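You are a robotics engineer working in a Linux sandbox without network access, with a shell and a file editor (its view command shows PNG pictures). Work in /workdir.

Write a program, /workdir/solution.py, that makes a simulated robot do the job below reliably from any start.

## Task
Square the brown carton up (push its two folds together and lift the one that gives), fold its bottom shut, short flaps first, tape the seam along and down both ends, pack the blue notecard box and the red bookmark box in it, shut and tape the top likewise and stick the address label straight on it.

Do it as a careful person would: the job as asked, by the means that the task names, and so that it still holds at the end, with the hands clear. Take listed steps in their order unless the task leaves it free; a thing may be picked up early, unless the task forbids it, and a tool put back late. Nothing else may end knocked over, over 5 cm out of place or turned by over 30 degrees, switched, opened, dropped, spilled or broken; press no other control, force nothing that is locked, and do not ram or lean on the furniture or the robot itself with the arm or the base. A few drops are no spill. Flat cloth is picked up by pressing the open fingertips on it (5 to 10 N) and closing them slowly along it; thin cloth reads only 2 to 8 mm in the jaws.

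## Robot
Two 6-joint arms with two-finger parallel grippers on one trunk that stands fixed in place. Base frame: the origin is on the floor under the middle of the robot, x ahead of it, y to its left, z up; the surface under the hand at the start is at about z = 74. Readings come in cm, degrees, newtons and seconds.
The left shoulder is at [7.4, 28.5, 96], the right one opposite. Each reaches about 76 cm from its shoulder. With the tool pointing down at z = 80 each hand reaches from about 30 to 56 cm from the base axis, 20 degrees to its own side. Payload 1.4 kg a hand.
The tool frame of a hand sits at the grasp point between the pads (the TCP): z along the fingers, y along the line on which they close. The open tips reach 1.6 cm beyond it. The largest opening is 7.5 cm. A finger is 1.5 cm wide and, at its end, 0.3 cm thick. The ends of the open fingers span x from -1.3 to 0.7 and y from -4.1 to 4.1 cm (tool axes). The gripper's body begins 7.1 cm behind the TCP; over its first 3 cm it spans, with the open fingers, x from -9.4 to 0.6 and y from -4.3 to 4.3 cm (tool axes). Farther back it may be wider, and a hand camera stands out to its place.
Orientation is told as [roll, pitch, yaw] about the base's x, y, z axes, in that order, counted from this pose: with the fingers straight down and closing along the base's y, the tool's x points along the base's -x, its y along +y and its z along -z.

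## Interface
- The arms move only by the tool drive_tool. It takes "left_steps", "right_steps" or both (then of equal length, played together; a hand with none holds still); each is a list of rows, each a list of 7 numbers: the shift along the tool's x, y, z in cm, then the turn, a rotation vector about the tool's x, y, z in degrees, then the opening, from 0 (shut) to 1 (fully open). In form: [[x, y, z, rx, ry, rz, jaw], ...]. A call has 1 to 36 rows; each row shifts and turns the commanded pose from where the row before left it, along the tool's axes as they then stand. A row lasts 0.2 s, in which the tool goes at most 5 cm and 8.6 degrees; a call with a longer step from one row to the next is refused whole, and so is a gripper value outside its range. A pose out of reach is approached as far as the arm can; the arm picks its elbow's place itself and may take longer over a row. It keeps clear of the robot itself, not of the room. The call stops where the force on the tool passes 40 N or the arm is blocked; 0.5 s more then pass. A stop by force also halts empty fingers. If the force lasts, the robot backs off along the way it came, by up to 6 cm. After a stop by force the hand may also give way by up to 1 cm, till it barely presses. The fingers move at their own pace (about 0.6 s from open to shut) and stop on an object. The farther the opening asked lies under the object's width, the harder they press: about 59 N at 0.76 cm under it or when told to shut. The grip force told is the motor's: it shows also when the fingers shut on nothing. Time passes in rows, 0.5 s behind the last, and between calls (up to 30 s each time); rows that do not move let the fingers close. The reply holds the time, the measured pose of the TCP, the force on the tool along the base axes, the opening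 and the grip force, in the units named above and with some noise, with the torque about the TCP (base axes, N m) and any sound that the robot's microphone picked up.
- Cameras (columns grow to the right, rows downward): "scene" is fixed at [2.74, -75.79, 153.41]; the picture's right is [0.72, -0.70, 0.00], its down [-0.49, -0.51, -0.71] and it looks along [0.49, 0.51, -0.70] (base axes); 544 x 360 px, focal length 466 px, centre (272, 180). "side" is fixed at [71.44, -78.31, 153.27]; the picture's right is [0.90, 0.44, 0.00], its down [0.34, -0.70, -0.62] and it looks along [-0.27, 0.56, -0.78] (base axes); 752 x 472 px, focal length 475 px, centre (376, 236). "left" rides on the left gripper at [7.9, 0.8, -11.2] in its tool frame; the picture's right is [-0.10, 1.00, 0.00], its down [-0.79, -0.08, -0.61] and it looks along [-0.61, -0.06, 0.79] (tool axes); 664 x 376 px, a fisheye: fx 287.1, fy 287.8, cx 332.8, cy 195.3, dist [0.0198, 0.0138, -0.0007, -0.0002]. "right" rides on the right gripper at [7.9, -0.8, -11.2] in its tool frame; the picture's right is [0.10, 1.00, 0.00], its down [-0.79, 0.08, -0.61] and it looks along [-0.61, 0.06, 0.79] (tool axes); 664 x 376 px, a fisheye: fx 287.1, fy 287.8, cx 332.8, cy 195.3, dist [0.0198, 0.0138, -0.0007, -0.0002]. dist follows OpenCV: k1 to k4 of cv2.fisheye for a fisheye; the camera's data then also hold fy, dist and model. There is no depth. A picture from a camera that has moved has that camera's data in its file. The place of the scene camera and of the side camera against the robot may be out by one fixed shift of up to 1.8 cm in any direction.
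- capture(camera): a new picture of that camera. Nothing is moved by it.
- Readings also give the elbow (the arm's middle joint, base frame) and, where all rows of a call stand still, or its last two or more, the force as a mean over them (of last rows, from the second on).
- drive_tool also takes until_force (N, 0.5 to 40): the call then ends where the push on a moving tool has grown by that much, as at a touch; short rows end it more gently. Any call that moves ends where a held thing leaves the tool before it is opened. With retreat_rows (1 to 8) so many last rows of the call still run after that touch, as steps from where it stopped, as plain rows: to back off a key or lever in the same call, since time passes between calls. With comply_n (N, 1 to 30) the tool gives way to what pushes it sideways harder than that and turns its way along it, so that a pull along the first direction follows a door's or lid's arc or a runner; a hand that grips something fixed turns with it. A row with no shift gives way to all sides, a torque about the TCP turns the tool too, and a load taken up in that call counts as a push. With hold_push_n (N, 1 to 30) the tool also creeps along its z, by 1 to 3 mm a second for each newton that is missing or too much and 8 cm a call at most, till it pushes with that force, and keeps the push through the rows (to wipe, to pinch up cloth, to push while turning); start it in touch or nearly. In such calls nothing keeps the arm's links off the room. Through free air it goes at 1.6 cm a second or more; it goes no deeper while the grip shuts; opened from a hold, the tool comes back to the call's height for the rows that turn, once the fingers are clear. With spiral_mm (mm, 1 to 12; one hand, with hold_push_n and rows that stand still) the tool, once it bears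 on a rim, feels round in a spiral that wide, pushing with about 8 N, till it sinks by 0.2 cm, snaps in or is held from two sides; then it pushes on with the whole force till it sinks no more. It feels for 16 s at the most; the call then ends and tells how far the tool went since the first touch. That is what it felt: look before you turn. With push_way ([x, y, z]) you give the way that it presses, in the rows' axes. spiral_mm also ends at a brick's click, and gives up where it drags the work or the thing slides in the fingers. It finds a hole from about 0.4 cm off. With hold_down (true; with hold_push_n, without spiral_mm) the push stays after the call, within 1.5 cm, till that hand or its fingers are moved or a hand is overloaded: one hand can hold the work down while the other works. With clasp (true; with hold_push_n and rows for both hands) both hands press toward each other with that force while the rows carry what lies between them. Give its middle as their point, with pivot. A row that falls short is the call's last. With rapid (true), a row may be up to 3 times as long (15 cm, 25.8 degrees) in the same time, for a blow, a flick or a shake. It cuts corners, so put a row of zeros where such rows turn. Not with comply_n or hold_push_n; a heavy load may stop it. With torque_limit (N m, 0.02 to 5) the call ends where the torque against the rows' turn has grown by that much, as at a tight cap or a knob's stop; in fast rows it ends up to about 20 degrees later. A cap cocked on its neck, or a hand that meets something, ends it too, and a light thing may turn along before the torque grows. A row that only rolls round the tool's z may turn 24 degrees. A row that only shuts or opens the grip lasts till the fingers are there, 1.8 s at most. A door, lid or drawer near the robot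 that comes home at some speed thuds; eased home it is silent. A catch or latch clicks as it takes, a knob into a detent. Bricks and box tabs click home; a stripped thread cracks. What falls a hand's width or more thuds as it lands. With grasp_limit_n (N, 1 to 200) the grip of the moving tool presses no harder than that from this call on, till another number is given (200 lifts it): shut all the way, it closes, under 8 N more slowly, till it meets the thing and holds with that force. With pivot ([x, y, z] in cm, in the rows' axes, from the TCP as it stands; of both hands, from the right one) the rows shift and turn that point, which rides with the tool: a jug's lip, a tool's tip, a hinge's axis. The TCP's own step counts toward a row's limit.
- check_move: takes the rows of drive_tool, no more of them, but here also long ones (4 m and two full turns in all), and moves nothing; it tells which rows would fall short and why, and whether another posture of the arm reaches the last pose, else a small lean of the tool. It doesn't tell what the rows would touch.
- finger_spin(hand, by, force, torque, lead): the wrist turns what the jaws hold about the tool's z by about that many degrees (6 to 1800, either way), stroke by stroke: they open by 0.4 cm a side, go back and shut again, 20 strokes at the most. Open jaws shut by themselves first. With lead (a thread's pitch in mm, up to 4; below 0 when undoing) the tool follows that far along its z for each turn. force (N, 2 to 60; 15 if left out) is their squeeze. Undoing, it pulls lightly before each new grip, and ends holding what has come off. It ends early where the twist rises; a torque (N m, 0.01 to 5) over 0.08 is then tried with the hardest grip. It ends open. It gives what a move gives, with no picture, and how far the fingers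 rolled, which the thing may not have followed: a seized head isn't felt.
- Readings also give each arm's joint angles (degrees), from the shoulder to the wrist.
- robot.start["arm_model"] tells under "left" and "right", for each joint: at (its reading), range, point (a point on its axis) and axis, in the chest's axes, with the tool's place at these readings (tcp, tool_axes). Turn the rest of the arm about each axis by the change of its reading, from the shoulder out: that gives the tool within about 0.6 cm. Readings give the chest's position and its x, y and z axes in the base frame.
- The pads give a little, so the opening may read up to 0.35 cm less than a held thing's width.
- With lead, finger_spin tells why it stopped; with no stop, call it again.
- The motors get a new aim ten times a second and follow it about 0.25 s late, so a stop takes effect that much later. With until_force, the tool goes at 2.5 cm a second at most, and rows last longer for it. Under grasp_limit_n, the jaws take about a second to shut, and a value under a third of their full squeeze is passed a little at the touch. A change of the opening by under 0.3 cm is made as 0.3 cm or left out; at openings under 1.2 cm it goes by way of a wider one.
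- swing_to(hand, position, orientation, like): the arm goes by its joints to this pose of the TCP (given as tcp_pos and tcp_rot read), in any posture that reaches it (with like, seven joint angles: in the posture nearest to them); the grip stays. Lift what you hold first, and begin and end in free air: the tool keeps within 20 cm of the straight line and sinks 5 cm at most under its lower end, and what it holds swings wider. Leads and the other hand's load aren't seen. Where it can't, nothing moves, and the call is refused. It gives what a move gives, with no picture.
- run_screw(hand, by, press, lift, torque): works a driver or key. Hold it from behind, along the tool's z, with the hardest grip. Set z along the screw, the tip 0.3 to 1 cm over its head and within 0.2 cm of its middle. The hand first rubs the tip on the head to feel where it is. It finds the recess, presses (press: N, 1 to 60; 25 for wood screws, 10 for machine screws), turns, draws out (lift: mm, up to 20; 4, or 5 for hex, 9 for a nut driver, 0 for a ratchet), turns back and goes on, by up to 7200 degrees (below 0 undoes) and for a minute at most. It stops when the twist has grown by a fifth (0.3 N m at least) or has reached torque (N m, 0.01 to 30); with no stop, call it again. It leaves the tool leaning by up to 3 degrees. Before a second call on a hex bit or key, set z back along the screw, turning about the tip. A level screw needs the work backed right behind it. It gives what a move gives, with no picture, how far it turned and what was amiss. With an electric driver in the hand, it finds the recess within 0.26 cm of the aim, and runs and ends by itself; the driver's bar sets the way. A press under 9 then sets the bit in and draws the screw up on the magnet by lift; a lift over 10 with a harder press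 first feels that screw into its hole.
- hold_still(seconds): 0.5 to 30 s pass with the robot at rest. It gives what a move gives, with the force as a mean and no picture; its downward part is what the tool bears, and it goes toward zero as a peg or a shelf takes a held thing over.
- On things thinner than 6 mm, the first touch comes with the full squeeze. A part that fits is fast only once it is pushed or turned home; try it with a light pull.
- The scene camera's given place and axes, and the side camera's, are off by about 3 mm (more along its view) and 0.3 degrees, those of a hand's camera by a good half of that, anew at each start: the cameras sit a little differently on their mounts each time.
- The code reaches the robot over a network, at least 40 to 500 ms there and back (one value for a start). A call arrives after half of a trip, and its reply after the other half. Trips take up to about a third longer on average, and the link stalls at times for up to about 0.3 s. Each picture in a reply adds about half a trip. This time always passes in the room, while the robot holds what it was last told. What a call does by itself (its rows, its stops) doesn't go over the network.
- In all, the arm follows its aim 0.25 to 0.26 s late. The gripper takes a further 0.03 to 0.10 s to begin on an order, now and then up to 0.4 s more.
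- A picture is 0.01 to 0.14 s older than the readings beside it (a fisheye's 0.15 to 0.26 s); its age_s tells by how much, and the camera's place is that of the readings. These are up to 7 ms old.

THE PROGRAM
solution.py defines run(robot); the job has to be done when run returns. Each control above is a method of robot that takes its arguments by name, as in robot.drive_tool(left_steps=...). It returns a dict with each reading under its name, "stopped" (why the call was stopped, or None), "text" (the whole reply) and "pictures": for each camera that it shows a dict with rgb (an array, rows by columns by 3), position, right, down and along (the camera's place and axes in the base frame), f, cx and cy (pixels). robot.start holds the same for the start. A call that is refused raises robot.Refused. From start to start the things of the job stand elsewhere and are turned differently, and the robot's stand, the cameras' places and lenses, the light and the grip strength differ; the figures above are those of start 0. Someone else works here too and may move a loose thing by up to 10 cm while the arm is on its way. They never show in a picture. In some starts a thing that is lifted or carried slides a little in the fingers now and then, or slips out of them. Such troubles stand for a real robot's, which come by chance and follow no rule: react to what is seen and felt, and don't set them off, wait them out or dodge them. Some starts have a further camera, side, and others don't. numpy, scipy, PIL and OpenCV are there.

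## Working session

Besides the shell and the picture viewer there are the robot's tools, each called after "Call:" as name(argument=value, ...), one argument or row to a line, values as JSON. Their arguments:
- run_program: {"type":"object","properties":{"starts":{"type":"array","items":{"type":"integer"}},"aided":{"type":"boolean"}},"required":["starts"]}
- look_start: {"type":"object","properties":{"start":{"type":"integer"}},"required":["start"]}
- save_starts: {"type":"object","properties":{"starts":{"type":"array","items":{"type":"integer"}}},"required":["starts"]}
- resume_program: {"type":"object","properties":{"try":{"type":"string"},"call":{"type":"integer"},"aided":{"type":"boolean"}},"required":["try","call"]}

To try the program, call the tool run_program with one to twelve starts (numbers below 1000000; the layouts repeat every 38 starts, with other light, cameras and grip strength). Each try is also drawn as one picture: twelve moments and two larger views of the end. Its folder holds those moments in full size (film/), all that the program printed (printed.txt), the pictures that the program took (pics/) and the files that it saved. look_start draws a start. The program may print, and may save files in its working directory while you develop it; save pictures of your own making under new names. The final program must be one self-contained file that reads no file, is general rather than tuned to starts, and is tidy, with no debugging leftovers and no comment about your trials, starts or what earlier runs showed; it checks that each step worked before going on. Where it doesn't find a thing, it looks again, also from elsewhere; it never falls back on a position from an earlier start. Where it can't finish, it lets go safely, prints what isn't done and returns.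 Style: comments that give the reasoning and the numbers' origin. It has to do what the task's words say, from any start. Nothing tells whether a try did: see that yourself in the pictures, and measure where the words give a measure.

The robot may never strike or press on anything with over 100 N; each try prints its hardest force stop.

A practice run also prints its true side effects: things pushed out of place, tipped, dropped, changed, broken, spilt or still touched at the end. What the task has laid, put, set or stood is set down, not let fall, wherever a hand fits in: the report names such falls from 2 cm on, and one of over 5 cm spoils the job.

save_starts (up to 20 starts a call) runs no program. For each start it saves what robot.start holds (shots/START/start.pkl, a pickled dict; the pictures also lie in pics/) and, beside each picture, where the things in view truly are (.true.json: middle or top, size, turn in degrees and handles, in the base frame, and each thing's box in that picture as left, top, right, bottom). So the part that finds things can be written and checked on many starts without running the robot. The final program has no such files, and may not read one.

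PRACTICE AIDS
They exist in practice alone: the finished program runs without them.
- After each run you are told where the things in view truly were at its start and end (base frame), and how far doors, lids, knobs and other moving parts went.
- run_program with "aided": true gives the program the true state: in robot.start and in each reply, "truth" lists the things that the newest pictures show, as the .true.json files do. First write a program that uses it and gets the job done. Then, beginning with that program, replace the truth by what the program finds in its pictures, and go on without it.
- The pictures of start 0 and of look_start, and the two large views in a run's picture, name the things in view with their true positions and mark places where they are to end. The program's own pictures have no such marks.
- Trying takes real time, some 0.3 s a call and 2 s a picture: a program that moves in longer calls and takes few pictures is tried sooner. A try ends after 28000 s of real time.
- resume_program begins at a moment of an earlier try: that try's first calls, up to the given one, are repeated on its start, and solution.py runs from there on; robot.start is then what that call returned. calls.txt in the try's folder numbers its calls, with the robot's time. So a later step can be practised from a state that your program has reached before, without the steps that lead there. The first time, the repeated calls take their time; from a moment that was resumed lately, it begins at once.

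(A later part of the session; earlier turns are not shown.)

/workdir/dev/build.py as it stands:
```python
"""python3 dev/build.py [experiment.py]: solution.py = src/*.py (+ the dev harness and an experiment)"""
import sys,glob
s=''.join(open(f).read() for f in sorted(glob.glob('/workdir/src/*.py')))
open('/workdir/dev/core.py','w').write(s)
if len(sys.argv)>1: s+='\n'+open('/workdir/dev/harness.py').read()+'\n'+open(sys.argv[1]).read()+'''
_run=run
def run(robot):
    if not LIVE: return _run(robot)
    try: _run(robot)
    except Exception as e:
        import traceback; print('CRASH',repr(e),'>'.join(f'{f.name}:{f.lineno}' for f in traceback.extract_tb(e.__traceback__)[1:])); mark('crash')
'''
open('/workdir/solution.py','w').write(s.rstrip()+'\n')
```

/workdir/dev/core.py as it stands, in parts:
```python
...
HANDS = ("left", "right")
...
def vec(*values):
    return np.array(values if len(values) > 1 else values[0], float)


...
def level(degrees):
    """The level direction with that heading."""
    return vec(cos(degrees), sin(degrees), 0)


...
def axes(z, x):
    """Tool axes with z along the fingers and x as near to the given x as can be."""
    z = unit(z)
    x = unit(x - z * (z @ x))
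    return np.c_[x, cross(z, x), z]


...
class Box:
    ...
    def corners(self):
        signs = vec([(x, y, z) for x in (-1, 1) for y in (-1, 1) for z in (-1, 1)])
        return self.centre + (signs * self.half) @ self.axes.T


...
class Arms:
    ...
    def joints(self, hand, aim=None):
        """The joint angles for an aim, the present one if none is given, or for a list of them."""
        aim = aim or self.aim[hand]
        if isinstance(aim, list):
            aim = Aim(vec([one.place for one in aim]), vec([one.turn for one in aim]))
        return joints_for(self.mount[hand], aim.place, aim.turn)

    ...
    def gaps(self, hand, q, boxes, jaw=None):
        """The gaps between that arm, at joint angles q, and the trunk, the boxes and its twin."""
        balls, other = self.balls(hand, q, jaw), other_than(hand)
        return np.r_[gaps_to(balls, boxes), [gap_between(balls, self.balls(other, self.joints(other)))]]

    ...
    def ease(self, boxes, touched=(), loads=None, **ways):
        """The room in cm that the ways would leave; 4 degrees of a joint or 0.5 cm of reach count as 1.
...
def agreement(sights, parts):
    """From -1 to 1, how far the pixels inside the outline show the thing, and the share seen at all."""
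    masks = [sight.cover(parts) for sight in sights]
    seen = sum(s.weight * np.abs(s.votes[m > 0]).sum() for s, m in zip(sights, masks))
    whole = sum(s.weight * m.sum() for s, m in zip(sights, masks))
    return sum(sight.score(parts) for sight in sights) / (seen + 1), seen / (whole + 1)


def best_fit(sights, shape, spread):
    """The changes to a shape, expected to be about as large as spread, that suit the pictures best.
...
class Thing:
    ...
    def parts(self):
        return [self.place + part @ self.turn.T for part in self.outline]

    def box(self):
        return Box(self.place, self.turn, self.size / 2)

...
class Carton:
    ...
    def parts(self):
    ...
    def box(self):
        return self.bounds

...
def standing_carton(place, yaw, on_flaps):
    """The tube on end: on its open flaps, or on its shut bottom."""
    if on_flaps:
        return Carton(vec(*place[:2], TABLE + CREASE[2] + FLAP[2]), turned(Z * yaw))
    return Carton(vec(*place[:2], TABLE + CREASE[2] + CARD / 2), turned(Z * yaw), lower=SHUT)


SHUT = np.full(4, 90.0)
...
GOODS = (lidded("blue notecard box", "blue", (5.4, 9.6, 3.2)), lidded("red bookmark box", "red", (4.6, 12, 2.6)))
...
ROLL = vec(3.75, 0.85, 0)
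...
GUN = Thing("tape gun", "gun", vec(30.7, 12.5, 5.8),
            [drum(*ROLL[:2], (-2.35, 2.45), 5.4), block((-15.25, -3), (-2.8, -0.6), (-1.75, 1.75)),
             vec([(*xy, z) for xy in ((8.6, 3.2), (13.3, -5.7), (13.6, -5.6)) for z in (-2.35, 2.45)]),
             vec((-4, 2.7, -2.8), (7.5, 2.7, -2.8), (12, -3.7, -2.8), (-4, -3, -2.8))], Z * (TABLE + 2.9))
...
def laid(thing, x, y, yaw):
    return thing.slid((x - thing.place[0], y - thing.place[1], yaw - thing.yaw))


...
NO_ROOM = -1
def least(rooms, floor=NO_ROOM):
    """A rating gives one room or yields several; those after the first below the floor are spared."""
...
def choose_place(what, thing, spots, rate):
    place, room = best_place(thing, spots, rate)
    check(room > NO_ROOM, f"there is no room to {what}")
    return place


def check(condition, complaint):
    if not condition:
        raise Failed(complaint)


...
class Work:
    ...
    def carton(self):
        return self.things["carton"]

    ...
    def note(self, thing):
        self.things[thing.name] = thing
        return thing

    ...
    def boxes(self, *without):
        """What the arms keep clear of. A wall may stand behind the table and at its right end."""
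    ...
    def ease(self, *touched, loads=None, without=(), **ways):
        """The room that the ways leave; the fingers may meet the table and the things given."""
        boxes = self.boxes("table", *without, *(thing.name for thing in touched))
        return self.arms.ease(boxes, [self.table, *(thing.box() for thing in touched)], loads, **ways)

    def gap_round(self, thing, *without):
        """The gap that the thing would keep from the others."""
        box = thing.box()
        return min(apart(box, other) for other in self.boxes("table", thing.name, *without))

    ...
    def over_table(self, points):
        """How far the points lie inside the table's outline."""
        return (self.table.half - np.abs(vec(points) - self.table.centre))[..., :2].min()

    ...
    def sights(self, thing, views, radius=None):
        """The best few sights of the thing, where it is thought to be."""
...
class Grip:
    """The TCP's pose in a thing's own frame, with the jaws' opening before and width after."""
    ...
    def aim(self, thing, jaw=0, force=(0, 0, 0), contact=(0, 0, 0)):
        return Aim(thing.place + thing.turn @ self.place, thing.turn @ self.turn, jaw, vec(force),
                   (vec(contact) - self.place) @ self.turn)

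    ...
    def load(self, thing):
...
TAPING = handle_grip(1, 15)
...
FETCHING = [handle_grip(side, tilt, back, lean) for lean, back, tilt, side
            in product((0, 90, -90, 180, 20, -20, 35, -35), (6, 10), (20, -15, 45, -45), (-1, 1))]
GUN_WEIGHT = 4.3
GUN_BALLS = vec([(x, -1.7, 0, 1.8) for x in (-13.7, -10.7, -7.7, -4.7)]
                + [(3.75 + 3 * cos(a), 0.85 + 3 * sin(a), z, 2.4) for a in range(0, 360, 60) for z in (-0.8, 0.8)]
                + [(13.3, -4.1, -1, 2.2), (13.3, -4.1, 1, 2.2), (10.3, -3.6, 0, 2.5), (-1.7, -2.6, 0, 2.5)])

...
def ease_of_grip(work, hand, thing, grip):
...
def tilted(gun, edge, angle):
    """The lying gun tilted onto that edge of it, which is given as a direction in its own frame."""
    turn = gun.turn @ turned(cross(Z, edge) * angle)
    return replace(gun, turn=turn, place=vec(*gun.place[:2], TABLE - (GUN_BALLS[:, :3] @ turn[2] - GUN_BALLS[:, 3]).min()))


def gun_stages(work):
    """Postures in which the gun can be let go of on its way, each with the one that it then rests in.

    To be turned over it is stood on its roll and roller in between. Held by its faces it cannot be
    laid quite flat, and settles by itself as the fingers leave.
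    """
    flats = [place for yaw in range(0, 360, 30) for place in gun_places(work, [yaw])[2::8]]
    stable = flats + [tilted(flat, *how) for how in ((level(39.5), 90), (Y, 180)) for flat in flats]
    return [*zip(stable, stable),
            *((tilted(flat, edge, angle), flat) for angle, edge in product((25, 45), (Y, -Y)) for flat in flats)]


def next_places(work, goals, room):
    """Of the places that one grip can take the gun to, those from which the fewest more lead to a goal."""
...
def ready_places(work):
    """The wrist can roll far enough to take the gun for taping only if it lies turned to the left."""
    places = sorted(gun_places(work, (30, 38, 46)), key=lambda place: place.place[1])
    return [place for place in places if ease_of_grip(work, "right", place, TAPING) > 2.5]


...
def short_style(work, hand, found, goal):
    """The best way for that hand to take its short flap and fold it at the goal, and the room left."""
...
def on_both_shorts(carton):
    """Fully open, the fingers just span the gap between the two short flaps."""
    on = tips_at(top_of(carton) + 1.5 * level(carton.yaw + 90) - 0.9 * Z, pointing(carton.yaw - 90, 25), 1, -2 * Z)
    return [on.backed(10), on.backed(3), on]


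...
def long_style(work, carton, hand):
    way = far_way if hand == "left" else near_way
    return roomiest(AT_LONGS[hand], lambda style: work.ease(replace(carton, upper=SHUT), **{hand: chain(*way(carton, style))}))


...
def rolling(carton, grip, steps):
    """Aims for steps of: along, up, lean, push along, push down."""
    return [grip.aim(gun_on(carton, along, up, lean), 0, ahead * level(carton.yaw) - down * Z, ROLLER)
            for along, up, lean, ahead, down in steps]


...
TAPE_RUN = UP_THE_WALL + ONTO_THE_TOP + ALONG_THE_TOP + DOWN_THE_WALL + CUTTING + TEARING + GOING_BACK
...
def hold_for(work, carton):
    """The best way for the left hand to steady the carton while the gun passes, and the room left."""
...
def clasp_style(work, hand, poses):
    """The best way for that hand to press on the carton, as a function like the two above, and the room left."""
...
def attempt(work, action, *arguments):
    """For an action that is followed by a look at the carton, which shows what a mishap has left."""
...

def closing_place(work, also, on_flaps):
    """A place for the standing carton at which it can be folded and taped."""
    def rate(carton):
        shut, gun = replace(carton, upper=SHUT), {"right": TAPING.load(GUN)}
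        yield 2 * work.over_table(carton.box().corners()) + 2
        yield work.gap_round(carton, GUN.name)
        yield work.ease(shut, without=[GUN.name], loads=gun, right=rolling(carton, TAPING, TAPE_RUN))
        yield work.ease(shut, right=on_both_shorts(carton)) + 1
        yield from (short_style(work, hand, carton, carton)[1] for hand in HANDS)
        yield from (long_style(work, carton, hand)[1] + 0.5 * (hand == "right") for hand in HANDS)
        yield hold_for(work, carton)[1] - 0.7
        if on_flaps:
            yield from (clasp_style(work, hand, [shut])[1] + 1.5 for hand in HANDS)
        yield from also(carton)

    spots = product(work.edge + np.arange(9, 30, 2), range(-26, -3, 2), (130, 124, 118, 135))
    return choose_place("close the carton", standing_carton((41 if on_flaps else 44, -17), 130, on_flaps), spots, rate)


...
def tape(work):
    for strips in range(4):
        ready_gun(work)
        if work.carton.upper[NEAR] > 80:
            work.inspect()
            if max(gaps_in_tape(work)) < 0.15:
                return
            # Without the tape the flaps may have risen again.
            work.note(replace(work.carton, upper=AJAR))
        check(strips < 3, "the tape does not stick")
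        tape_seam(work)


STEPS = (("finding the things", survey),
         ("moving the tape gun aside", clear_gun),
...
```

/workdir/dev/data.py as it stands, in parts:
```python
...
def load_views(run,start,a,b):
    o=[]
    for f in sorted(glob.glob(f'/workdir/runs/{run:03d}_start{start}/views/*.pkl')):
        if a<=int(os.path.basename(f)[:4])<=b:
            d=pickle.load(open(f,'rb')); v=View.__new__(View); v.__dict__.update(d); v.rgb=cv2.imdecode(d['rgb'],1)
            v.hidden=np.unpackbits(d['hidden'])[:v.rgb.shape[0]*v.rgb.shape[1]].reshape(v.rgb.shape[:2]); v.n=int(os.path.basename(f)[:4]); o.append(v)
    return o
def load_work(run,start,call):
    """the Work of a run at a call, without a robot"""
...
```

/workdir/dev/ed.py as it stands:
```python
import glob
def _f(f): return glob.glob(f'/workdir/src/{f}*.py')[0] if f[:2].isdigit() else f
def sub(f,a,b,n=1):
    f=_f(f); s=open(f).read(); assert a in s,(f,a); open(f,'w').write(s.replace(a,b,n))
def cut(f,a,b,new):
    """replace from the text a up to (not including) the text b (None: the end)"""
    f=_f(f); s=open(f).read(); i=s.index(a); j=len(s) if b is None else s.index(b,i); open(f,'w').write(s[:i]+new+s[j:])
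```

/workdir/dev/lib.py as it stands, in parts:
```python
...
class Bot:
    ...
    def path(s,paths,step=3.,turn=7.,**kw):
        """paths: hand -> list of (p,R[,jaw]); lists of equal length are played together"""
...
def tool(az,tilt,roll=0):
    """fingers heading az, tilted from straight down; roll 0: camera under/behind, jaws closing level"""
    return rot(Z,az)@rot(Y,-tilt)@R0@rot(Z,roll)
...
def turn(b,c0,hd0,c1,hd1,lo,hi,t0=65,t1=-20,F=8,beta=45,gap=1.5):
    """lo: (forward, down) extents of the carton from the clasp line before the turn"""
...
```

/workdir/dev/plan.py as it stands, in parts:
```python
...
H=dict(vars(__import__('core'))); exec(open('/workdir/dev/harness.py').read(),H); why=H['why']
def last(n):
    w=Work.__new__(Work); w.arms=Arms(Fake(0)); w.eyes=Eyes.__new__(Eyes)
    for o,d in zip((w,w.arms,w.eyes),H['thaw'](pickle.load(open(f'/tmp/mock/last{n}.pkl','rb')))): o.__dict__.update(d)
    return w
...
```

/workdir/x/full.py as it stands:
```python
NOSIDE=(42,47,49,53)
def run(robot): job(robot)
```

View /workdir/v/a.png

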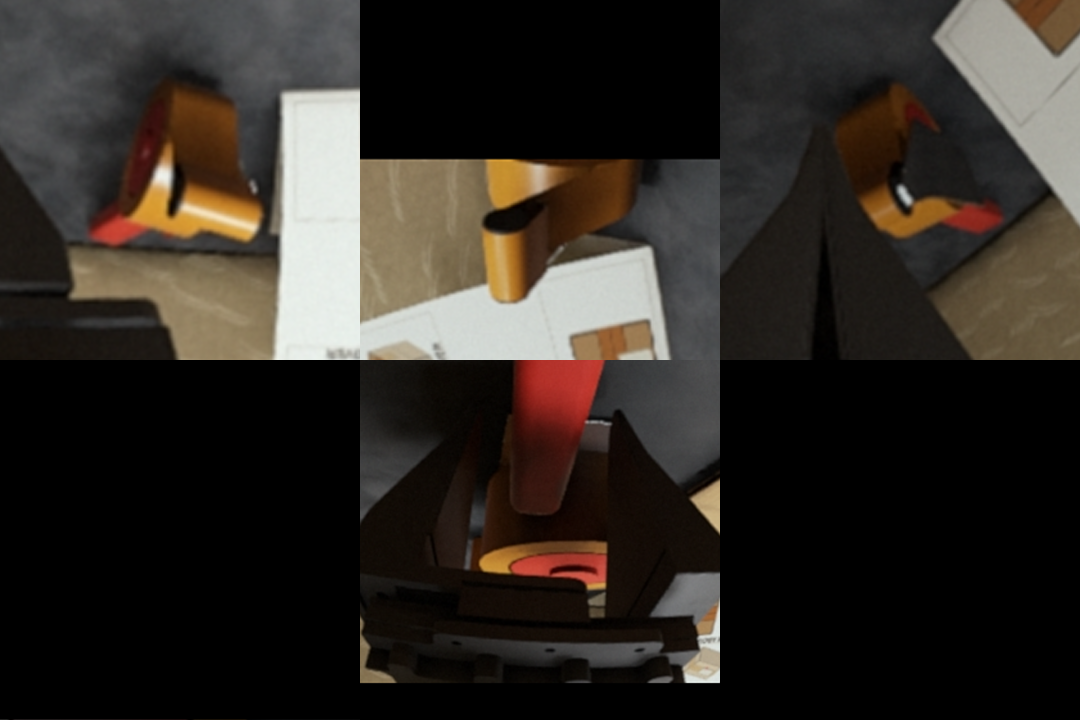

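```bash
cd /workdir && PYTHONPATH=dev python3 - <<'E'
from ed import *
sub('50','''            in product((0, 90, -90, 180, 20, -20, 35, -35), (6, 10), (20, -15, 45, -45), (-1, 1))]
''','''            in product((0, 90, -90, 180, 20, -20, 35, -35), (6, 10), (20, -15, 45, -45), (-1, 1))]
# Across the roll's faces, from wherever neither handle nor roller is in the hand's way.
FETCHING += [Grip(ROLL + 4.4 * level(whence), axes(-level(whence), level(whence + side)), 1, 5.1)
             for whence, side in product((0, 30, 60, 90, 120, 150, 255, 285), (90, -90))]
''')
sub('50','''    stable = flats + [tilted(flat, *how) for how in ((level(39.5), 90), (Y, 180)) for flat in flats]
''','''    stable = flats + [tilted(flat, *how) for how in ((level(39.5), 90), (Y, 180)) for flat in flats]
    stable += [laid(work.things[GUN.name], *flat.place[:2], flat.yaw) for flat in flats]
''')
sub('90','''def closing_place(work, also, on_flaps):
    """A place for the standing carton at which it can be folded and taped."""
    def rate(carton):
        shut, gun = replace(carton, upper=SHUT), {"right": TAPING.load(GUN)}
        yield 2 * work.over_table(carton.box().corners()) + 2
        yield work.gap_round(carton, GUN.name)
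        yield work.ease(shut, without=[GUN.name], loads=gun, right=rolling(carton, TAPING, TAPE_RUN))
        yield work.ease(shut, right=on_both_shorts(carton)) + 1
        yield from (short_style(work, hand, carton, carton)[1] for hand in HANDS)
        yield from (long_style(work, carton, hand)[1] + 0.5 * (hand == "right") for hand in HANDS)
        yield hold_for(work, carton)[1] - 0.7
        if on_flaps:
            yield from (clasp_style(work, hand, [shut])[1] + 1.5 for hand in HANDS)
        yield from also(carton)

    spots = product(work.edge + np.arange(9, 30, 2), range(-26, -3, 2), (130, 124, 118, 135))
    return choose_place("close the carton", standing_carton((41 if on_flaps else 44, -17), 130, on_flaps), spots, rate)
''','''def closing_spots(work):
    return product(work.edge + np.arange(9, 30, 2), range(-26, -3, 2), (130, 124, 118, 135))


def rooms_to_tape(work, carton):
    yield work.ease(replace(carton, upper=SHUT), without=[GUN.name], loads={"right": TAPING.load(GUN)},
                    right=rolling(carton, TAPING, TAPE_RUN))
    yield hold_for(work, carton)[1] - 0.7


def closing_place(work, also, on_flaps):
    """A place for the standing carton at which it can be folded and taped."""
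    def rate(carton):
        shut, taping = replace(carton, upper=SHUT), rooms_to_tape(work, carton)
        yield 2 * work.over_table(carton.box().corners()) + 2
        yield work.gap_round(carton, GUN.name)
        yield next(taping)
        yield work.ease(shut, right=on_both_shorts(carton)) + 1
        yield from (short_style(work, hand, carton, carton)[1] for hand in HANDS)
        yield from (long_style(work, carton, hand)[1] + 0.5 * (hand == "right") for hand in HANDS)
        yield from taping
        if on_flaps:
            yield from (clasp_style(work, hand, [shut])[1] + 1.5 for hand in HANDS)
        yield from also(carton)

    usual = standing_carton((41 if on_flaps else 44, -17), 130, on_flaps)
    return choose_place("close the carton", usual, closing_spots(work), rate)
''')
sub('90','''        check(strips < 3, "the tape does not stick")
''','''        check(strips < 3, "the tape does not stick")
        if least(rooms_to_tape(work, work.carton)) <= NO_ROOM:
            # The carton has been pushed away from its place.
            attempt(work, slide, "tape the carton", closing_spots(work), partial(rooms_to_tape, work))
''')
E
python3 dev/build.py x/full.py; cat > /tmp/a.py <<'E'
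import sys,time; sys.path.insert(0,'/workdir/dev')
from plan import *
w=load_work(98,45,351)
for it in range(3):
    t=time.time(); g=w.things[GUN.name]
    goals=ready_places(w); pl=next_places(w,goals[:12],0.7) or next_places(w,goals[:12],NO_ROOM); print(len(pl),time.time()-t)
    us=[(k,r) for k,gr in enumerate(FETCHING) if (r:=ease_of_grip(w,'right',g,gr))>NO_ROOM]
    best=max((min(r,ease_of_grip(w,'right',p,FETCHING[k])),k,i) for i,p in enumerate(pl) for k,r in us); p=pl[best[2]]; print(us[:8],best,p.place.round(),p.turn[2].round(2),p.yaw,time.time()-t)
    w.note(p)
for r,s,c in ((98,49,235),(98,49,300),(98,49,360),(98,49,420),(98,49,480)):
    try: w=load_work(r,s,c); print(c,w.carton.place.round(1),round(w.carton.yaw),list(rooms_to_tape(w,w.carton)))
    except Exception as e: print(c,e)
E
python3 /tmp/a.py; ./lg 98:49
```

```text
278 22.641952514648438
[(128, np.float64(1.500000000000011))] (np.float64(1.5000000000000004), 128, 78) [ 36. -55.  79.] [ 0.37 -0.93  0.01] 89.99999999999996 22.660826206207275
12 0.8469424247741699
[(19, np.float64(3.1755744964096486)), (27, np.float64(-0.5091749613593377)), (67, np.float64(3.1688680249260957)), (71, np.float64(-0.3428089951287001)), (75, np.float64(1.6719046402693578)), (99, np.float64(3.5959015948874726)), (103, np.float64(-0.7093197490398433)), (107, np.float64(1.6753384708049))] (np.float64(3.1688680249260957), 67, 9) [ 30. -55.  77.] [0. 0. 1.] 38.0 0.9008769989013672
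12 0.8625712394714355
[(0, np.float64(4.48296955391827)), (1, np.float64(2.595148444772427)), (2, np.float64(3.260021265523622)), (3, np.float64(5.537628862425808)), (4, np.float64(0.18143472851801334)), (5, np.float64(-0.030151519016501815)), (7, np.float64(-0.15944084089785804)), (8, np.float64(2.817424208202908))] (np.float64(5.537628862425836), 11, 10) [ 36. -55.  77.] [0. 0. 1.] 38.0 1.442366600036621
235 [ 38.4 -12.4  86.2] 124 [np.float64(4.671101284221155), np.float64(-0.9033369947144603)]
300 [35.9 -8.7 86.2] 127 [np.float64(3.4415512685639458), np.float64(-0.5426721484235066)]
360 [33.7 -5.7 86.2] 127 [np.float64(1.602654399287263), np.float64(-1.7031443630519065)]
420 [29.8  0.4 86.2] 128 [np.float64(-1.3134968747943492), np.float64(-7.01349687479435)]
480 [29.3  1.8 86.2] 118 [np.float64(0.8031467637747044), np.float64(-3.8788708169374013)]
--- 098_start49
no side camera
offset [0.2 0 0]
 =0@55 =1@71 =2@87
 #131 seen [38.8 -12.3 81.2] hd81 c77 [0 0 0 0] m0.99 | [38.5 -12.2 81.5] hd81 sh78
 =3@131
 #148 seen [41.1 -12.2 86.2] hd128 c110 [0 0 0 0] m0.98 | [41.1 -12.3 86.1] hd128 sh70 B:0,-0,0,-8 T:0,-0,1,0
 =4@148
 #191 seen [39.8 -12.4 86.2] hd128 c91 [83 90 -1 -8] m0.97 | [39.9 -12.4 86.1] hd128 sh88 B:79,79,-0,-6 T:0,-0,0,1
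 =5@191
 #221 seen [38.4 -12.4 86.2] hd124 c93 [86 86 47 48] m0.93 | [38.4 -12.5 86.1] hd124 sh87 B:89,89,49,48 T:0,-0,1,0
 =6@221
 #287 seen [35.9 -8.7 86.2] hd127 c93 [90 90 90 90] m1.00 | [36.0 -8.8 86.1] hd127 sh87 T:0,-0,1,1
 #361 seen [34.6 -5.8 86.2] hd128 c93 [90 90 90 90] m0.99 | [34.6 -5.7 86.1] hd129 sh87 T:0,0,-0,-2
 #437 seen [29.6 1.3 86.2] hd118 c92 [90 90 90 90] m0.98 | [29.7 1.5 85.8] hd116 sh87 T:-0,-2,1,1
Trying again: the tape does not stick
 #486 SHORT right hand out of reach, approached as far as the arm can row 11 (row 11: the arm would meet the other arm; short by 0.6 cm and 1.0 degrees)
 #487 SHORT right hand out of reach, approached as far as the arm can row 1 (row 1: the arm would meet the other arm; short by 0.9 cm and 3.0 degrees)
 #488 SHORT right hand out of reach, approached as far as the arm can row 1 (row 1: the arm would meet the other arm; short by 0.8 cm and 2.0 degrees)
 #489 SHORT right hand out of reach, approached as far as the arm can row 1 (row 1: the arm would meet the other arm; short by 0.9 cm and 0 degrees)
 #499 STOP stopped in row 36 (right hand): the arm was blocked (hand on something outside); the commanded pose is now the measured one
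 #517 seen [23.6 21.7 86.2] hd85 c95 [90 90 90 90] m0.85 | [24.2 21.7 85.0] hd90 sh87 T:8,-1,-1,1
Trying again: the right hand cannot reach [ 24 29 112]
Trying again: the right hand cannot reach [ 24 29 112]
Not done 7 taping the bottom: the right hand cannot reach [ 24 29 112] #537
> label [-12.7 -36.9 -3.5] turn-76.0 tilt0 z[81.4, 81.6]
```

```bash
cd /workdir && cat dev/all.sh; (bash dev/all.sh > /tmp/all.txt 2>&1 &) ; cat > /tmp/a.py <<'E'
import sys,time,glob,os,re; sys.path.insert(0,'/workdir/dev')
from plan import *
for s in (42,38,44,47,53,49,51,67,40):
    S=H['states'](98,s); calls=sorted(S)
    fs=sorted(glob.glob(f'/workdir/runs/098_start{s}/views/*.pkl')); ns=[(int(os.path.basename(f)[:4]),os.path.basename(f)[5:-4]) for f in fs]
    for n,c in ns:
        if c not in HANDS or n-1 not in S: continue
        w=load_work(98,s,n-1); tool=w.arms.aim[c]
        for good in GOODS:
            th=w.things.get(good.name)
            if th is None or np.linalg.norm(tool.place-th.place)>3 or w.carried or tool.jaw<0.5: continue
            th=replace(good,place=th.place,turn=th.turn); w.note(th)
            vs=load_views(98,s,n,n+(1 if s in(42,47,49,53) else 2))
            there=best_fit(w.sights(th,vs),th.slid,vec(0.5,0.5,2)); t=S[n][2][good.name]
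            print(s,n,good.name[:4],len(vs),'moved',round(np.linalg.norm(there.place-th.place),2),'match',np.round(agreement(w.sights(there,vs),there.parts()),2),'true',np.round(vec(t['centre'])+S[n][3]-th.place,1))
E
python3 /tmp/a.py
```

```text
cd /workdir
python3 dev/mock.py $(seq 0 2 37) > /tmp/m0.txt & python3 dev/mock.py $(seq 1 2 37) > /tmp/m1.txt; wait
sort -n /tmp/m0.txt /tmp/m1.txt | sed -E 's/ [0-9]+r [0-9]+p//; s/take the @[-0-9,]+=0.4#5\/[0-9]+s/LS/' | awk 'NF>4' | cut -c1-300
42 79 blue 2 moved 0.19 match [0.8  0.73] true [-0.2  0.1  0. ]
42 99 blue 2 moved 0.49 match [0.81 0.61] true [ 0.1 -0.4  0. ]
42 114 blue 2 moved 0.34 match [0.65 0.75] true [ 0.1 -0.2  0. ]
42 129 blue 2 moved 0.26 match [0.66 0.75] true [ 0.  -0.1  0. ]
38 65 red  3 moved 0.06 match [0.71 0.47] true [-0.1  0.   0. ]
38 83 blue 3 moved 0.01 match [0.82 0.51] true [-0.2  0.1  0. ]
38 404 blue 3 moved 0.12 match [0.8  0.46] true [-0.1 -0.1  0. ]
38 426 red  3 moved 0.05 match [0.69 0.36] true [-0.1 -0.1  0. ]
44 83 blue 3 moved 0.15 match [0.87 0.57] true [-0.1  0.1  0. ]
44 357 blue 3 moved 0.06 match [0.73 0.46] true [ 0.1 -0.2  0. ]
44 396 blue 3 moved 0.18 match [0.8  0.45] true [ 0.  -0.1  0. ]
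44 419 red  3 moved 0.1 match [0.7  0.38] true [ 0.  -0.3  0. ]
47 79 red  2 moved 0.01 match [0.63 0.72] true [ 0.  -0.2  0. ]
47 95 blue 2 moved 0.17 match [0.76 0.68] true [-0.1  0.2  0. ]
47 422 blue 2 moved 0.05 match [0.83 0.66] true [0.1 0.  0. ]
47 441 red  2 moved 0.14 match [0.75 0.68] true [-0.1 -0.1  0. ]
53 79 blue 2 moved 0.07 match [0.76 0.71] true [-0.1 -0.   0. ]
53 335 blue 2 moved 0.06 match [0.74 0.72] true [-0.1 -0.1  0. ]
53 354 red  2 moved 0.08 match [0.72 0.72] true [ 0.1 -0.3  0. ]
49 79 blue 2 moved 0.03 match [0.85 0.7 ] true [-0.1 -0.2  0. ]
51 65 red  3 moved 0.05 match [0.69 0.64] true [-0.1  0.1  0. ]
51 83 blue 3 moved 0.14 match [0.7  0.66] true [-0.2  0.3  0. ]
51 739 blue 3 moved 0.03 match [0.85 0.59] true [-0.1 -0.2  0. ]
51 762 red  3 moved 0.15 match [0.68 0.55] true [-0.1 -0.2  0. ]
67 83 blue 3 moved 0.02 match [0.71 0.59] true [-0.2 -0.   0. ]
67 553 blue 3 moved 0.05 match [0.85 0.61] true [-0.3 -0.1  0. ]
67 590 blue 3 moved 0.14 match [0.82 0.58] true [-0.2 -0.1  0. ]
67 611 red  3 moved 0.04 match [0.68 0.52] true [-0.2 -0.1  0. ]
40 528 blue 3 moved 0.06 match [0.81 0.63] true [-0.1 -0.1  0. ]
40 549 red  3 moved 0.08 match [0.71 0.66] true [ 0.  -0.1  0. ]
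```

```bash
cd /workdir && cat src/77_pack.py src/80_label.py
```

```text
# ---------------------------------------------------------------- packing

def lowering(carton, thing):
    """The left hand's aims from above the flaps to the thing's place beside a long wall.

    From its body to its camera the hand is 19.8 cm long, with 20.6 between the short flaps. So the
    body goes in first, and moves up to its flap before the camera follows. High up, the fingers
    tilt away from the shoulder for reach; low down, they lean out to keep the body off the wall.
    """
    (d, n, _), (width, _, height) = carton.turn.T, thing.size
    side, away = n if thing.name == GOODS[0].name else -n, level(heading(carton.place - BELIEVED["left"].place))
    # The floor is two layers of card.
    place = vec(*carton.place[:2], TABLE + 2 * CARD + height + 0.4)
    return [Aim(place + up * Z + along * d + share * (5.8 - width / 2) * side,
                turned(cross(tilt * away + 8 * share * side, Z)) @ axes(-Z, d), 0)
            for up, along, share, tilt in ((21, 0, 0, 25), (12, 1, 0, 15), (7, 1.2, 0.3, 5), (4.5, 1.2, 0.5, 0),
                                           (2.8, -0.8, 1, 0), (0, -0.8, 1, 0))]


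def packing_place(work, also):
    """A place for the open carton at which it can be packed and its short flaps taken."""
    def rate(carton):
        # On its shut bottom it stands firmly even 3 cm over the table's edge.
        yield work.over_table(carton.box().corners()) + 4
        yield work.gap_round(carton)
        for good in GOODS:
            yield work.ease(without=["carton"], left=lowering(carton, good))
            yield box_grip(work.supposing(carton), work.things[good.name])[1] + 1
        yield from (short_style(work, hand, carton, carton)[1] + 1 for hand in HANDS)
        yield from also(carton)

    spots = product(work.edge + np.arange(5, 24, 2), range(-16, 10, 2), (100, 112, 88))
    return choose_place("pack the carton", standing_carton((38, -6), 100, False), spots, rate)


def lies_inside(work, good):
    """Whether a look from above shows the box's colour over half of its own area of the carton's floor."""
    carton = work.carton
    floor = np.stack(np.broadcast_arrays(*np.ix_(np.arange(-10, 10, 0.25), np.arange(-6.7, 6.7, 0.25)), -2), axis=-1)
    for hand in HANDS:
        for view in work.look_at(hand, carton.place, 32, tilts=(0, 10)):
            colours, free = view.sample(carton.place + floor @ carton.turn.T)
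            if (free * (colour_classes(colours, view)[good.material] > 0.8)).sum() / 16 > 0.25 * good.size[:2].prod():
                return True
    return False


def put_in(work, good):
    arms, name = work.arms, good.name
    if box_grip(work, work.things[name])[1] < 0:
        make_handy(work, name)
    grip = pick(work, "left", name, lambda thing: box_grip(work, thing)[0])
    thing, way = work.things[name], lowering(work.carton, good)
    arms.move(step=1, left=grip.aim(thing).shifted(5 * Z))
    work.travel(name, left=way[0])
    with suppress(Slipped):
        # The joints' friction, 2.5 N here, would else leave the box hanging.
        arms.move(step=1.2, left=[*way, replace(way[-1], force=-2.5 * Z)])
    height = arms.measured("left").place[2]
    stuck = height > way[-1].place[2] + 1.2 and abs(arms.width("left") - grip.width) < 0.7
    if not stuck:
        work.unload("left")
        work.note(laid(thing, *work.carton.place[:2], thing.yaw))
        arms.grip("left", (grip.width + 0.8) / OPENING, grasp_limit_n=200)
    arms.move(step=1.5, left=[replace(aim, jaw=None) for aim in way[:0:-1] if aim.place[2] > height - 1.3]
              + [replace(way[0], jaw=None)])
    check(not stuck, f"the {name} does not go down into the carton")


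def pack(work, good):
    # A box that has slipped from the fingers over the carton lies in it already.
    if work.carton.box().distance(work.things[good.name].place) > 2:
        put_in(work, good)
    if not lies_inside(work, good):
        work.look_for("left", good.name)
        raise Failed(f"the {good.name} is not in the carton")
    del work.things[good.name]


# ---------------------------------------------------------------- the label

# The label sticks 2.3 cm out of its feeder; the fingertips take this much of that.
BITE = 1.4
# Ways to pinch it: how steeply the fingers come down, their slant in its plane, and the roll.
AT_LABEL = list(product((35, 45), (-25, 0, -50, -70, 25), (90, -90)))
# As the leaflet shows it: the label's middle lies this far from the seam, on the near flap.
BESIDE_SEAM = 3.5


def label_from(end, towards, pitch):
    """The label with its held end at a point, running towards a heading and dipping by the pitch."""
    turn = turned(Z * (towards - 90)) @ turned(-X * pitch)
    return replace(LABEL, place=end + turn[:, 1] * LABEL.size[1] / 2, turn=turn)


def held_end(label):
    return label.place - label.turn[:, 1] * LABEL.size[1] / 2


def label_grip(style):
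    turn = pointing(90 + style[1], 90, style[2])
    return Grip((BITE - LABEL.size[1] / 2) * Y - turn @ TIP, turn, 0.4, 0)


def peeling(label, style):
    """Aims for: before the label and astride it; pinching it and peeling it up off the feeder.

    Its first 3.2 cm bend up into line with the fingers, so the hand rises as they shut.
    """
    grip, pitch, towards = label_grip(style), style[0], wrap(label.yaw + 90, 180)
    end = label.place - LABEL.size[1] / 2 * level(towards)
    steps = ((BITE * sin(pitch), 0), (3.2 * sin(pitch), 3.2 - 3.2 * cos(pitch)), (4, 0.8), (7, 2), (12, 2))
    astride, *lifted = (grip.aim(label_from(end + up * Z + ahead * level(towards), towards, pitch))
                        for up, ahead in steps)
    astride.jaw = grip.opening
    return [astride.shifted(-4 * level(towards + style[1])), astride], lifted


def sticking(carton, grip, up, jaw=0):
    """The label's held end that far over its place."""
    end = top_of(carton) + carton.turn @ vec(LABEL.size[1] / 2, BESIDE_SEAM, up)
    return grip.aim(label_from(end, carton.yaw + 180, 35), jaw)


def dabbing(carton, slant, along, across=0.0, force=0.0, up=0.0):
    """The right fingertips, 3 cm apart, on the label."""
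    point = top_of(carton) + carton.turn @ vec(along, BESIDE_SEAM + across, up)
    return tips_at(point, pointing(carton.yaw + slant, 30), 0.4, -force * Z)


def label_style(work):
    """The best ways for the left hand to take the label and the right one to press it on, and the room left."""
    carton, label = work.carton, work.things[LABEL.name]

    def rate(choice):
        style, slant = choice
        yield work.ease(work.things[FEEDER.name], label, left=chain(*peeling(label, style)))
        yield work.ease(carton, left=[sticking(carton, label_grip(style), up) for up in (12, 2)],
                        right=dabbing(carton, slant, -3))

    return roomiest(product(AT_LABEL, (-20, -40)), rate)


def label_in_hand(work, grip):
    """The grip as the cameras show it. The label may have turned between the pads, and it droops a little."""
    tool = work.arms.measured("left")
    held = grip.held(LABEL, tool)

    def bent(change):
        turn = held.turn @ turned(Z * change[2]) @ turned(-X * (6 + change[3]))
        return replace(held, place=held_end(held) + held.turn @ (*change[:2], 0) + turn[:, 1] * LABEL.size[1] / 2, turn=turn)

    views = work.look_at("right", held.place, 25, facing=held.turn[:, 2]) + work.picture(*work.eyes.fixed)
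    found = work.fit(held, views, bent, (0.4, 0.4, 3, 4))
    if not found:
        check(not work.fit(work.things[LABEL.name], views), "the fingers have missed the label")
        return grip
    turn = axes(held.turn[:, 2], found.turn[:, 0])
    return grip.showing(replace(held, place=held_end(found) + turn[:, 1] * LABEL.size[1] / 2, turn=turn), tool)


def within_reach(work, grip):
    """The grip, allowing for a little twist of the label where the wrist would else be at its limit."""
    def twisted(angle):
        turn = turned(Y * angle)
        return replace(grip, place=turn @ grip.place, turn=turn @ grip.turn)

    return choose("bring the label down", map(twisted, (0, 3, -3, 6, -6, 10, -10)),
                  lambda one: slack(work.arms.joints("left", [sticking(work.carton, one, up) for up in (3, 2)])).min() - 1,
                  ample=3)


def clear_feeder(work):
    """Drag the carton, where needed, to where the label can be taken and brought to it."""
    def rate(goal):
        yield work.over_table(goal.box().corners()) + 2
        yield work.passage(sliding(work.carton, goal))
        yield label_style(work.supposing(goal))[1]

    for enough in (0.8, 0.4, 0):
        if (now := label_style(work)[1]) > enough:
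            return
        spots = product(work.edge + np.arange(8, 28, 3), range(-34, -8, 4), (work.carton.yaw, 115, 100))
        goal, room = best_place(work.carton, spots, rate)
        if room > now + 0.4:
            attempt(work, drag, goal)
            work.inspect()


def stick_label(work):
    arms = work.arms
    label = work.things[LABEL.name]
    work.note(feeder_under(work.find(label, work.look_at("left", label.place, 25) + work.picture(*work.eyes.fixed))))
    clear_feeder(work)
    carton, ((style, slant), room) = work.carton, label_style(work)
    check(room > NO_ROOM, "there is no room to take the label")
    (before, astride), (pinched, *lifted) = peeling(work.things[LABEL.name], style)
    work.rest("right")
    work.travel(left=before)
    arms.move(step=1, left=astride)
    arms.move(step=0.4, left=pinched)
    arms.move(step=1, left=lifted)
    # It hangs 7 cm below the fingers and its glue must touch nothing on the way.
    grip = label_grip(style)
    arms.load["left"] = replace(grip.load(LABEL), weight=0)
    carry(work, "left", LABEL.name, [lifted[-1].towards(sticking(carton, grip, 14), k) for k in np.linspace(0, 1, 12)])
    arms.load["left"] = Load()
    grip = within_reach(work, label_in_hand(work, grip))
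    # The far end lands first and is pressed on; the held end then slides off the lower finger.
    arms.move(step=1, left=sticking(carton, grip, 3))
    work.travel(LABEL.name, right=dabbing(carton, slant, -3, up=5))
    arms.move(step=1, right=[dabbing(carton, slant, -3, force=force) for force in (0, 6)])
    arms.move(step=1, left=sticking(carton, grip, 2))
    arms.grip("left", 0.25)
    arms.move(step=1, left=sticking(carton, grip, 3.2, 0.25).shifted(4 * level(carton.yaw)))
    del work.things[LABEL.name]


def press_label(work):
    """The pads grip so well that a wipe would drag the carton along, so the label is dabbed down."""
    arms, carton, spots = work.arms, work.carton, np.linspace(-3.8, 3.8, 6)
    work.rest("left")
    arms.move(step=1, right=replace(arms.aim["right"], force=np.zeros(3)).shifted(3 * Z))
    slant = choose("press the label on", (-20, -40, -60, -80),
                   lambda slant: work.ease(carton, right=[dabbing(carton, slant, along) for along in spots]))
    work.travel(right=dabbing(carton, slant, spots[0], up=3))
    for along in spots:
        arms.move(step=1, right=[dabbing(carton, slant, along, up=1.5), dabbing(carton, slant, along, force=6)])
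        arms.move(step=1, right=dabbing(carton, slant, along, up=1.5))
    arms.move(right=dabbing(carton, slant, spots[-1], up=6))


def check_label(work):
    carton = work.inspect()
    wanted = label_from(top_of(carton) + carton.turn @ vec(LABEL.size[1] / 2, BESIDE_SEAM, 0), carton.yaw + 180, 0)
    found = work.fit(wanted, work.look_at("right", wanted.place, 22) + work.picture(*work.eyes.fixed))
    check(found and alike(found, wanted, 2, 5), "the label is not seen to lie straight on the carton")
```

```bash
cd /workdir && for i in $(seq 56); do pgrep -f dev/mock.py >/dev/null || break; sleep 10; done; wc -l /tmp/m0.txt /tmp/m1.txt; cat /tmp/all.txt
```

```text
  19 /tmp/m0.txt
  19 /tmp/m1.txt
  38 total
0 ok 394c 66s tip the c@36,-2,95=0.6#8/9s close the@43,-22,127=1.6#8/13s
1 ok 123c 18s Not done 7 taping the bottom: the left hand finds no free way to [34.  3. 96.] #123
2 ok 114c 15s Not done 7 taping the bottom: the left hand finds no free way to [33.  3. 96.] #114
3 ok 364c 63s close the@43,-22,124=1.8#8/27s
5 ok 172c 40s close the@45,-20,118=-0.0#8/20s Not done 8 tipping the carton over: the left hand finds no free way to [33.  4. 88.] #172
6 ok 364c 68s close the@42,-13,130=1.9#7/38s
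7 ok 132c 80s close the@40,-18,124=1.7#12/62s > #17 carry blue by travel 0.5 lb44-label f@7:0.5 lb44-label@4:1.5 Not done 7 taping the bottom: the left hand finds no free way to [34.  3. 96.] #132
8 ok 133c 16s Not done 7 taping the bottom: the left hand finds no free way to [34.  3. 96.] #133
9 ok 371c 62s close the@42,-13,130=1.9#7/32s
10 ok 361c 60s close the@42,-13,130=1.9#7/32s > #17 carry blue by travel -0.1 lb47-label@0:-0.1 lb47-red boo@6:1.4
11 ok 132c 45s close the@42,-13,130=1.9#7/30s Not done 7 taping the bottom: the left hand finds no free way to [34.  7. 96.] #132
12 ok 359c 56s close the@45,-20,118=-0.0#8/19s close the@47,-10,135=2.2#8/9s
13 ok 384c 43s bring_fla@40,-23,100=1.3#0/3s bring_fla@40,-23,100=1.3#1/3s close the@45,-20,118=-0.0#8/6s pack the @39,-5,94=0.6#8/1s close the@46,-18,130=1.0#0/7s > #17 carry blue by travel -0.5 lb47-label@6:-0.5 lb47-label f@8:0.3
14 ok 363c 65s close the@42,-13,130=1.9#7/35s
15 ok 360c 60s close the@42,-13,130=1.9#7/34s
17 ok 289c 28s Not done 14 taping the top: the left hand finds no free way to [37.  2. 89.] #289
18 ok 361c 44s close the@42,-13,130=1.9#7/22s > #17 carry blue by travel 0.2 lb46-label f@9:0.2 lb46-label@7:0.7
19 ok 362c 43s close the@42,-13,130=1.9#7/23s
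20 ok 380c 42s close the@42,-13,130=1.9#7/22s
21 ok 351c 37s close the@45,-20,118=-0.0#8/14s
22 ok 135c 9s > #27 carry blue by travel -0.7 lb47-label@8:-0.7 lb47-label f@10:0.8 Not done 7 taping the bottom: the left hand finds no free way to [33.  3. 96.] #135
23 ok 364c 43s close the@42,-13,130=1.9#7/22s
24 ok 304c 50s close the@45,-20,118=-0.0#8/13s close the@47,-16,130=2.0#8/19s Not done 14 taping the top: the left hand finds no free way to [39.  4. 89.] #304
25 ok 371c 49s close the@45,-20,118=-0.0#8/13s close the@47,-11,135=1.6#8/16s > #27 carry blue by travel -0.2 lb44-label@5:-0.2 lb44-label f@7:-0.1
26 ok 131c 13s Not done 7 taping the bottom: the left hand finds no free way to [33.  3. 96.] #131
28 ok 371c 35s close the@43,-22,127=1.6#8/11s > #17 carry blue by travel -0.1 lb47-label@5:-0.1 lb47-label f@7:0.6
29 ok 382c 69s close the@34,-24,118=1.9#11/25s tip the c@37,-10,105=0.2#8/8s close the@44,-20,130=2.0#8/8s
30 ok 372c 42s close the@42,-13,130=1.9#7/23s
31 ok 368c 40s close the@45,-20,118=-0.0#8/14s
32 ok 367c 36s bring_fla@40,-18,100=0.8#1/3s bring_fla@40,-18,100=0.8#1/2s bring_fla@40,-18,100=0.8#1/2s close the@45,-20,118=-0.0#8/5s pack the @39,-4,91=1.2#8/0s close the@47,-17,130=1.1#8/5s
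33 ok 358c 43s close the@42,-13,130=1.9#7/22s
34 ok 360c 47s close the@42,-13,130=1.9#7/23s
35 ok 361c 43s close the@42,-13,130=1.9#7/21s > #17 carry blue by travel -0.2 lb47-label@6:-0.2 lb46-red boo@7:1.4
36 ok 140c 14s Not done 7 taping the bottom: the left hand finds no free way to [33.  3. 96.] #140
```

```bash
cd /workdir && cat dev/mock.py | head -70; python3 dev/mock.py 2 -v | tail -12
```

```text
"""dry run of solution.py without physics: python3 dev/mock.py LAYOUT... [-v]   (a resumed experiment ignores LAYOUT)"""
import sys,runpy,pickle,os,io,contextlib,traceback,time; sys.path.insert(0,'/workdir/dev')
import numpy as np, lib
from scipy.spatial.transform import Rotation as Ro
class Refused(Exception): pass
class Mock:
    Refused=Refused
    def __init__(s,n):
        s.start=pickle.load(open(f'/workdir/shots/{n}/start.pkl','rb')); s.r=dict(s.start); s.n=s.rows=s.pics=0
        s.cmd={h:(np.array(s.r[h+'_tcp_pos']),lib.rpy2R(s.r[h+'_tcp_rot'])) for h in('left','right')}
    def resume(s,r,command):
        s.start={**s.start,**r}; s.r=dict(s.start); s.cmd={h:(a.place,a.turn) for h,a in command.items()}
    def rep(s):
        s.n+=1; s.r=dict(s.r); s.r['t']+=1
        for h,(p,R) in s.cmd.items(): s.r[h+'_tcp_pos']=list(p); s.r[h+'_tcp_rot']=list(lib.R2rpy(R))
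        s.r['stopped']=None; s.r['heard']='rip'; return s.r
    def swing_to(s,**k): return s.rep()
    def drive_tool(s,left_steps=None,right_steps=None,**kw):
        s.rows+=len(left_steps or right_steps)
        assert not(left_steps and right_steps) or len(left_steps)==len(right_steps)
        for h,rows in(('left',left_steps),('right',right_steps)):
            if rows is None: continue
            assert 1<=len(rows)<=36
            p,R=s.cmd[h]
            for r in rows:
                r=np.array(r); assert np.linalg.norm(r[:3])<=5 and np.linalg.norm(r[3:6])<=8.6 and 0<=r[6]<=1,r
                p=p+R@r[:3]; R=R@Ro.from_rotvec(r[3:6],degrees=True).as_matrix()
            s.r[h+'_grip_width']=7.5*r[6]; s.cmd[h]=(p,R)
        return s.rep()
    def hold_still(s,seconds): return s.rep()
os.makedirs('/tmp/mock',exist_ok=True); os.chdir('/tmp/mock')
args=[a for a in sys.argv[1:] if a!='-v']
for n in(range(38) if args==['all'] else map(int,args or ['0'])):
    G={'__name__':'sol'}; sys.modules['sol']=type(sys)('sol'); exec(compile(open('/workdir/solution.py').read(),'/workdir/solution.py','exec'),G); g=type('g',(),G); m=Mock(n); W=G['Work']
    def survey(w):
        L=pickle.load(open('/workdir/dev/layouts.pkl','rb'))[n]; laid=G['laid']
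        lo,hi=np.array((L['edge'],-78,64.)),np.array((95.7,max(L['gun'][1]+94,L['blue'][1]+8,L['red'][1]+8),74)); w.table=G['Box']((lo+hi)/2,np.eye(3),(hi-lo)/2)
        w.note(G['leaflet_at'](laid(G['LEAFLET_FOOT'],*L['leaf'])))
        for t,k in((G['GUN'],'gun'),(G['GOODS'][0],'blue'),(G['GOODS'][1],'red'),(G['LABEL'],'label')): w.note(laid(t,*L[k]))
        w.note(G['feeder_under'](w.things['label'])); w.note(G['lying_carton'](L['carton'][:2],L['carton'][2],G['FLAT'])); w.rest('left','right')
    def picture(s,*c): m.pics+=len(c); return []
    G["STEPS"]=(("survey",survey),)+G["STEPS"][1:]; W.picture=picture; W.fit=lambda s,t,*a,**k:t; W.match=lambda *a:1; G["best_fit"]=lambda s,shape,spread:shape(0*spread); G["bare_share"]=lambda *a:0; G["lies_inside"]=lambda w,g:True; G["survey"]=survey; check=G['check']; choose=G['choose']; notes=[]
    G['check']=lambda ok,why: check(ok,why) if 'no room' in why else None
    def spy(what,c,rate,*a,**k):
        t=time.time(); r=choose(what,c,rate,*a,**k); e=G['least'](rate(r))
        if e<min(1.,k.get('ample',9)) or time.time()-t>8: notes.append(f'{what[:9]}={e:.1f}/{time.time()-t:.0f}s')
        return r
    bp=G['best_place']
    def spy2(thing,spots,rate,*a,**k):
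        t=time.time(); r,e=bp(thing,spots,rate,*a,**k); f=sys._getframe(1); who=f.f_locals.get('what',f.f_code.co_name)[:9]
        if e<1.5 or time.time()-t>8 or '-v' in sys.argv:
            rs=[]
            for x in rate(r):
                rs.append(x)
                if x<=-1: break
            notes.append(f'{who}@{r.place[0]:.0f},{r.place[1]:.0f},{r.yaw:.0f}={e:.1f}#{np.argmin(rs)}/{time.time()-t:.0f}s')
        return r,e
    G['best_place']=spy2
    G['choose']=spy; G['MOCK']=True; t=time.time(); out=io.StringIO(); res='ok'
    with contextlib.redirect_stdout(sys.stdout if '-v' in sys.argv else out):
        try: G['run'](m)
        except Exception as e: res=f'{type(e).__name__} {e} @'+'>'.join(f'{f.name}:{f.lineno}' for f in traceback.extract_tb(e.__traceback__)[1:] if 'solution' in f.filename)
    pickle.dump(G['state'](G['W']),open(f'/tmp/mock/last{n}.pkl','wb')) if 'W' in G else None
    say=[l for l in out.getvalue().splitlines() if l.startswith(('Not done','Trying','Looking','>'))]
    print(n,res,f'{m.n}c {m.rows}r {m.pics}p {time.time()-t:.0f}s',*notes,*say)
== 0 survey: call 2 t=2 cpu=1
== 1 clear_gun: call 12 t=12 cpu=2
== 2 clear_goods: call 12 t=12 cpu=2
== 3 square: call 24 t=24 cpu=2
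== 4 erect: call 35 t=35 cpu=5
== 5 close_shorts: call 71 t=71 cpu=5
== 6 close_longs: call 94 t=94 cpu=6
Not done 7 taping the bottom: the left hand finds no free way to [33.  3. 96.] #114
2 ok 114c 1079r 35p 9s close the@39,-18,124=2.3#8/1s
```

```bash
cd /workdir && cat > /tmp/a.py <<'E'
import sys,time; sys.path.insert(0,'/workdir/dev')
from plan import *
w=last(2); a=w.arms; c=w.carton; print(c.place,c.yaw,c.upper)
for h in HANDS: print(h,a.aim[h].place.round(1),a.joints(h).round(),a.aim[h].jaw,a.gaps(h,a.joints(h),w.boxes()).round(1))
print(list(w.things))
E
python3 /tmp/a.py; python3 - <<'E'
import re
s=open('/workdir/dev/mock.py').read()
if 'TRACE' not in s:
    s=s.replace("    G['choose']=spy;","    if os.environ.get('TRACE'): G['Failed'].__init__=lambda e,*a:print('TRACE',a,'>'.join(f.name for f in traceback.extract_stack()[:-1] if 'solution' in f.filename))\n    G['choose']=spy;")
    open('/workdir/dev/mock.py','w').write(s)
E
TRACE=1 python3 dev/mock.py 2 -v | grep TRACE
```

```text
[30.75 -5.77 86.2 ] 124.0 [90. 90. 90. 90.]
left [33.5 -9.9 96.1] [-55.  14. 105.  11.  -1.   0.] 0.4799999999999999 [11.3 17.6 60.5 67.5 37.6 39.8 23.1 36.4 31.5 31.4  3.8 20.9 -1.5]
right [ 33.1  -8.9 112.8] [ 45. -32. 125.  13. -13.  -7.] 0 [16.  20.2 57.8 36.9 36.  36.4 26.6 42.1 30.3 29.7  0.  17.2 -1.5]
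['leaflet', 'tape gun', 'blue notecard box', 'red bookmark box', 'label', 'label feeder', 'carton']
TRACE ('the left hand finds no free way to [33.  3. 96.]',) run>run>job>persist>tape>tape_seam>lay_tape>travel>travel
```

```bash
cd /workdir && sed -i 's/G\["survey"\]=survey;/G["survey"]=survey; G["follow_wall"]=lambda *a:None;/' dev/mock.py && (python3 dev/mock.py 1 5 7 8 11 > /tmp/m0.txt & python3 dev/mock.py 2 17 22 24 26 36 > /tmp/m1.txt; wait; sort -n /tmp/m0.txt /tmp/m1.txt | cut -c1-300)
```

```text
1 ok 353c 3548r 122p 15s
2 ok 343c 3352r 119p 23s
5 ok 134c 1263r 44p 19s close the@45,-20,118=-0.0#8/13s Not done 7 taping the bottom: the left hand cannot reach [ 48. -12.  96.] #134
7 ok 360c 3525r 128p 60s close the@40,-18,124=1.7#12/40s > #17 carry blue by travel 0.5 lb44-label f@7:0.5 lb44-label@4:1.5
8 ok 363c 3554r 128p 18s
11 ok 360c 3472r 128p 39s close the@42,-13,130=1.9#7/24s
17 ok 359c 3525r 128p 19s
22 ok 364c 3508r 131p 19s > #27 carry blue by travel -0.7 lb47-label@8:-0.7 lb47-label f@10:0.8
24 ok 149c 1371r 53p 21s close the@45,-20,118=-0.0#8/15s Not done 7 taping the bottom: the left hand cannot reach [ 48. -12.  96.] #149
26 ok 358c 3471r 128p 23s
36 ok 367c 3507r 134p 27s
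```

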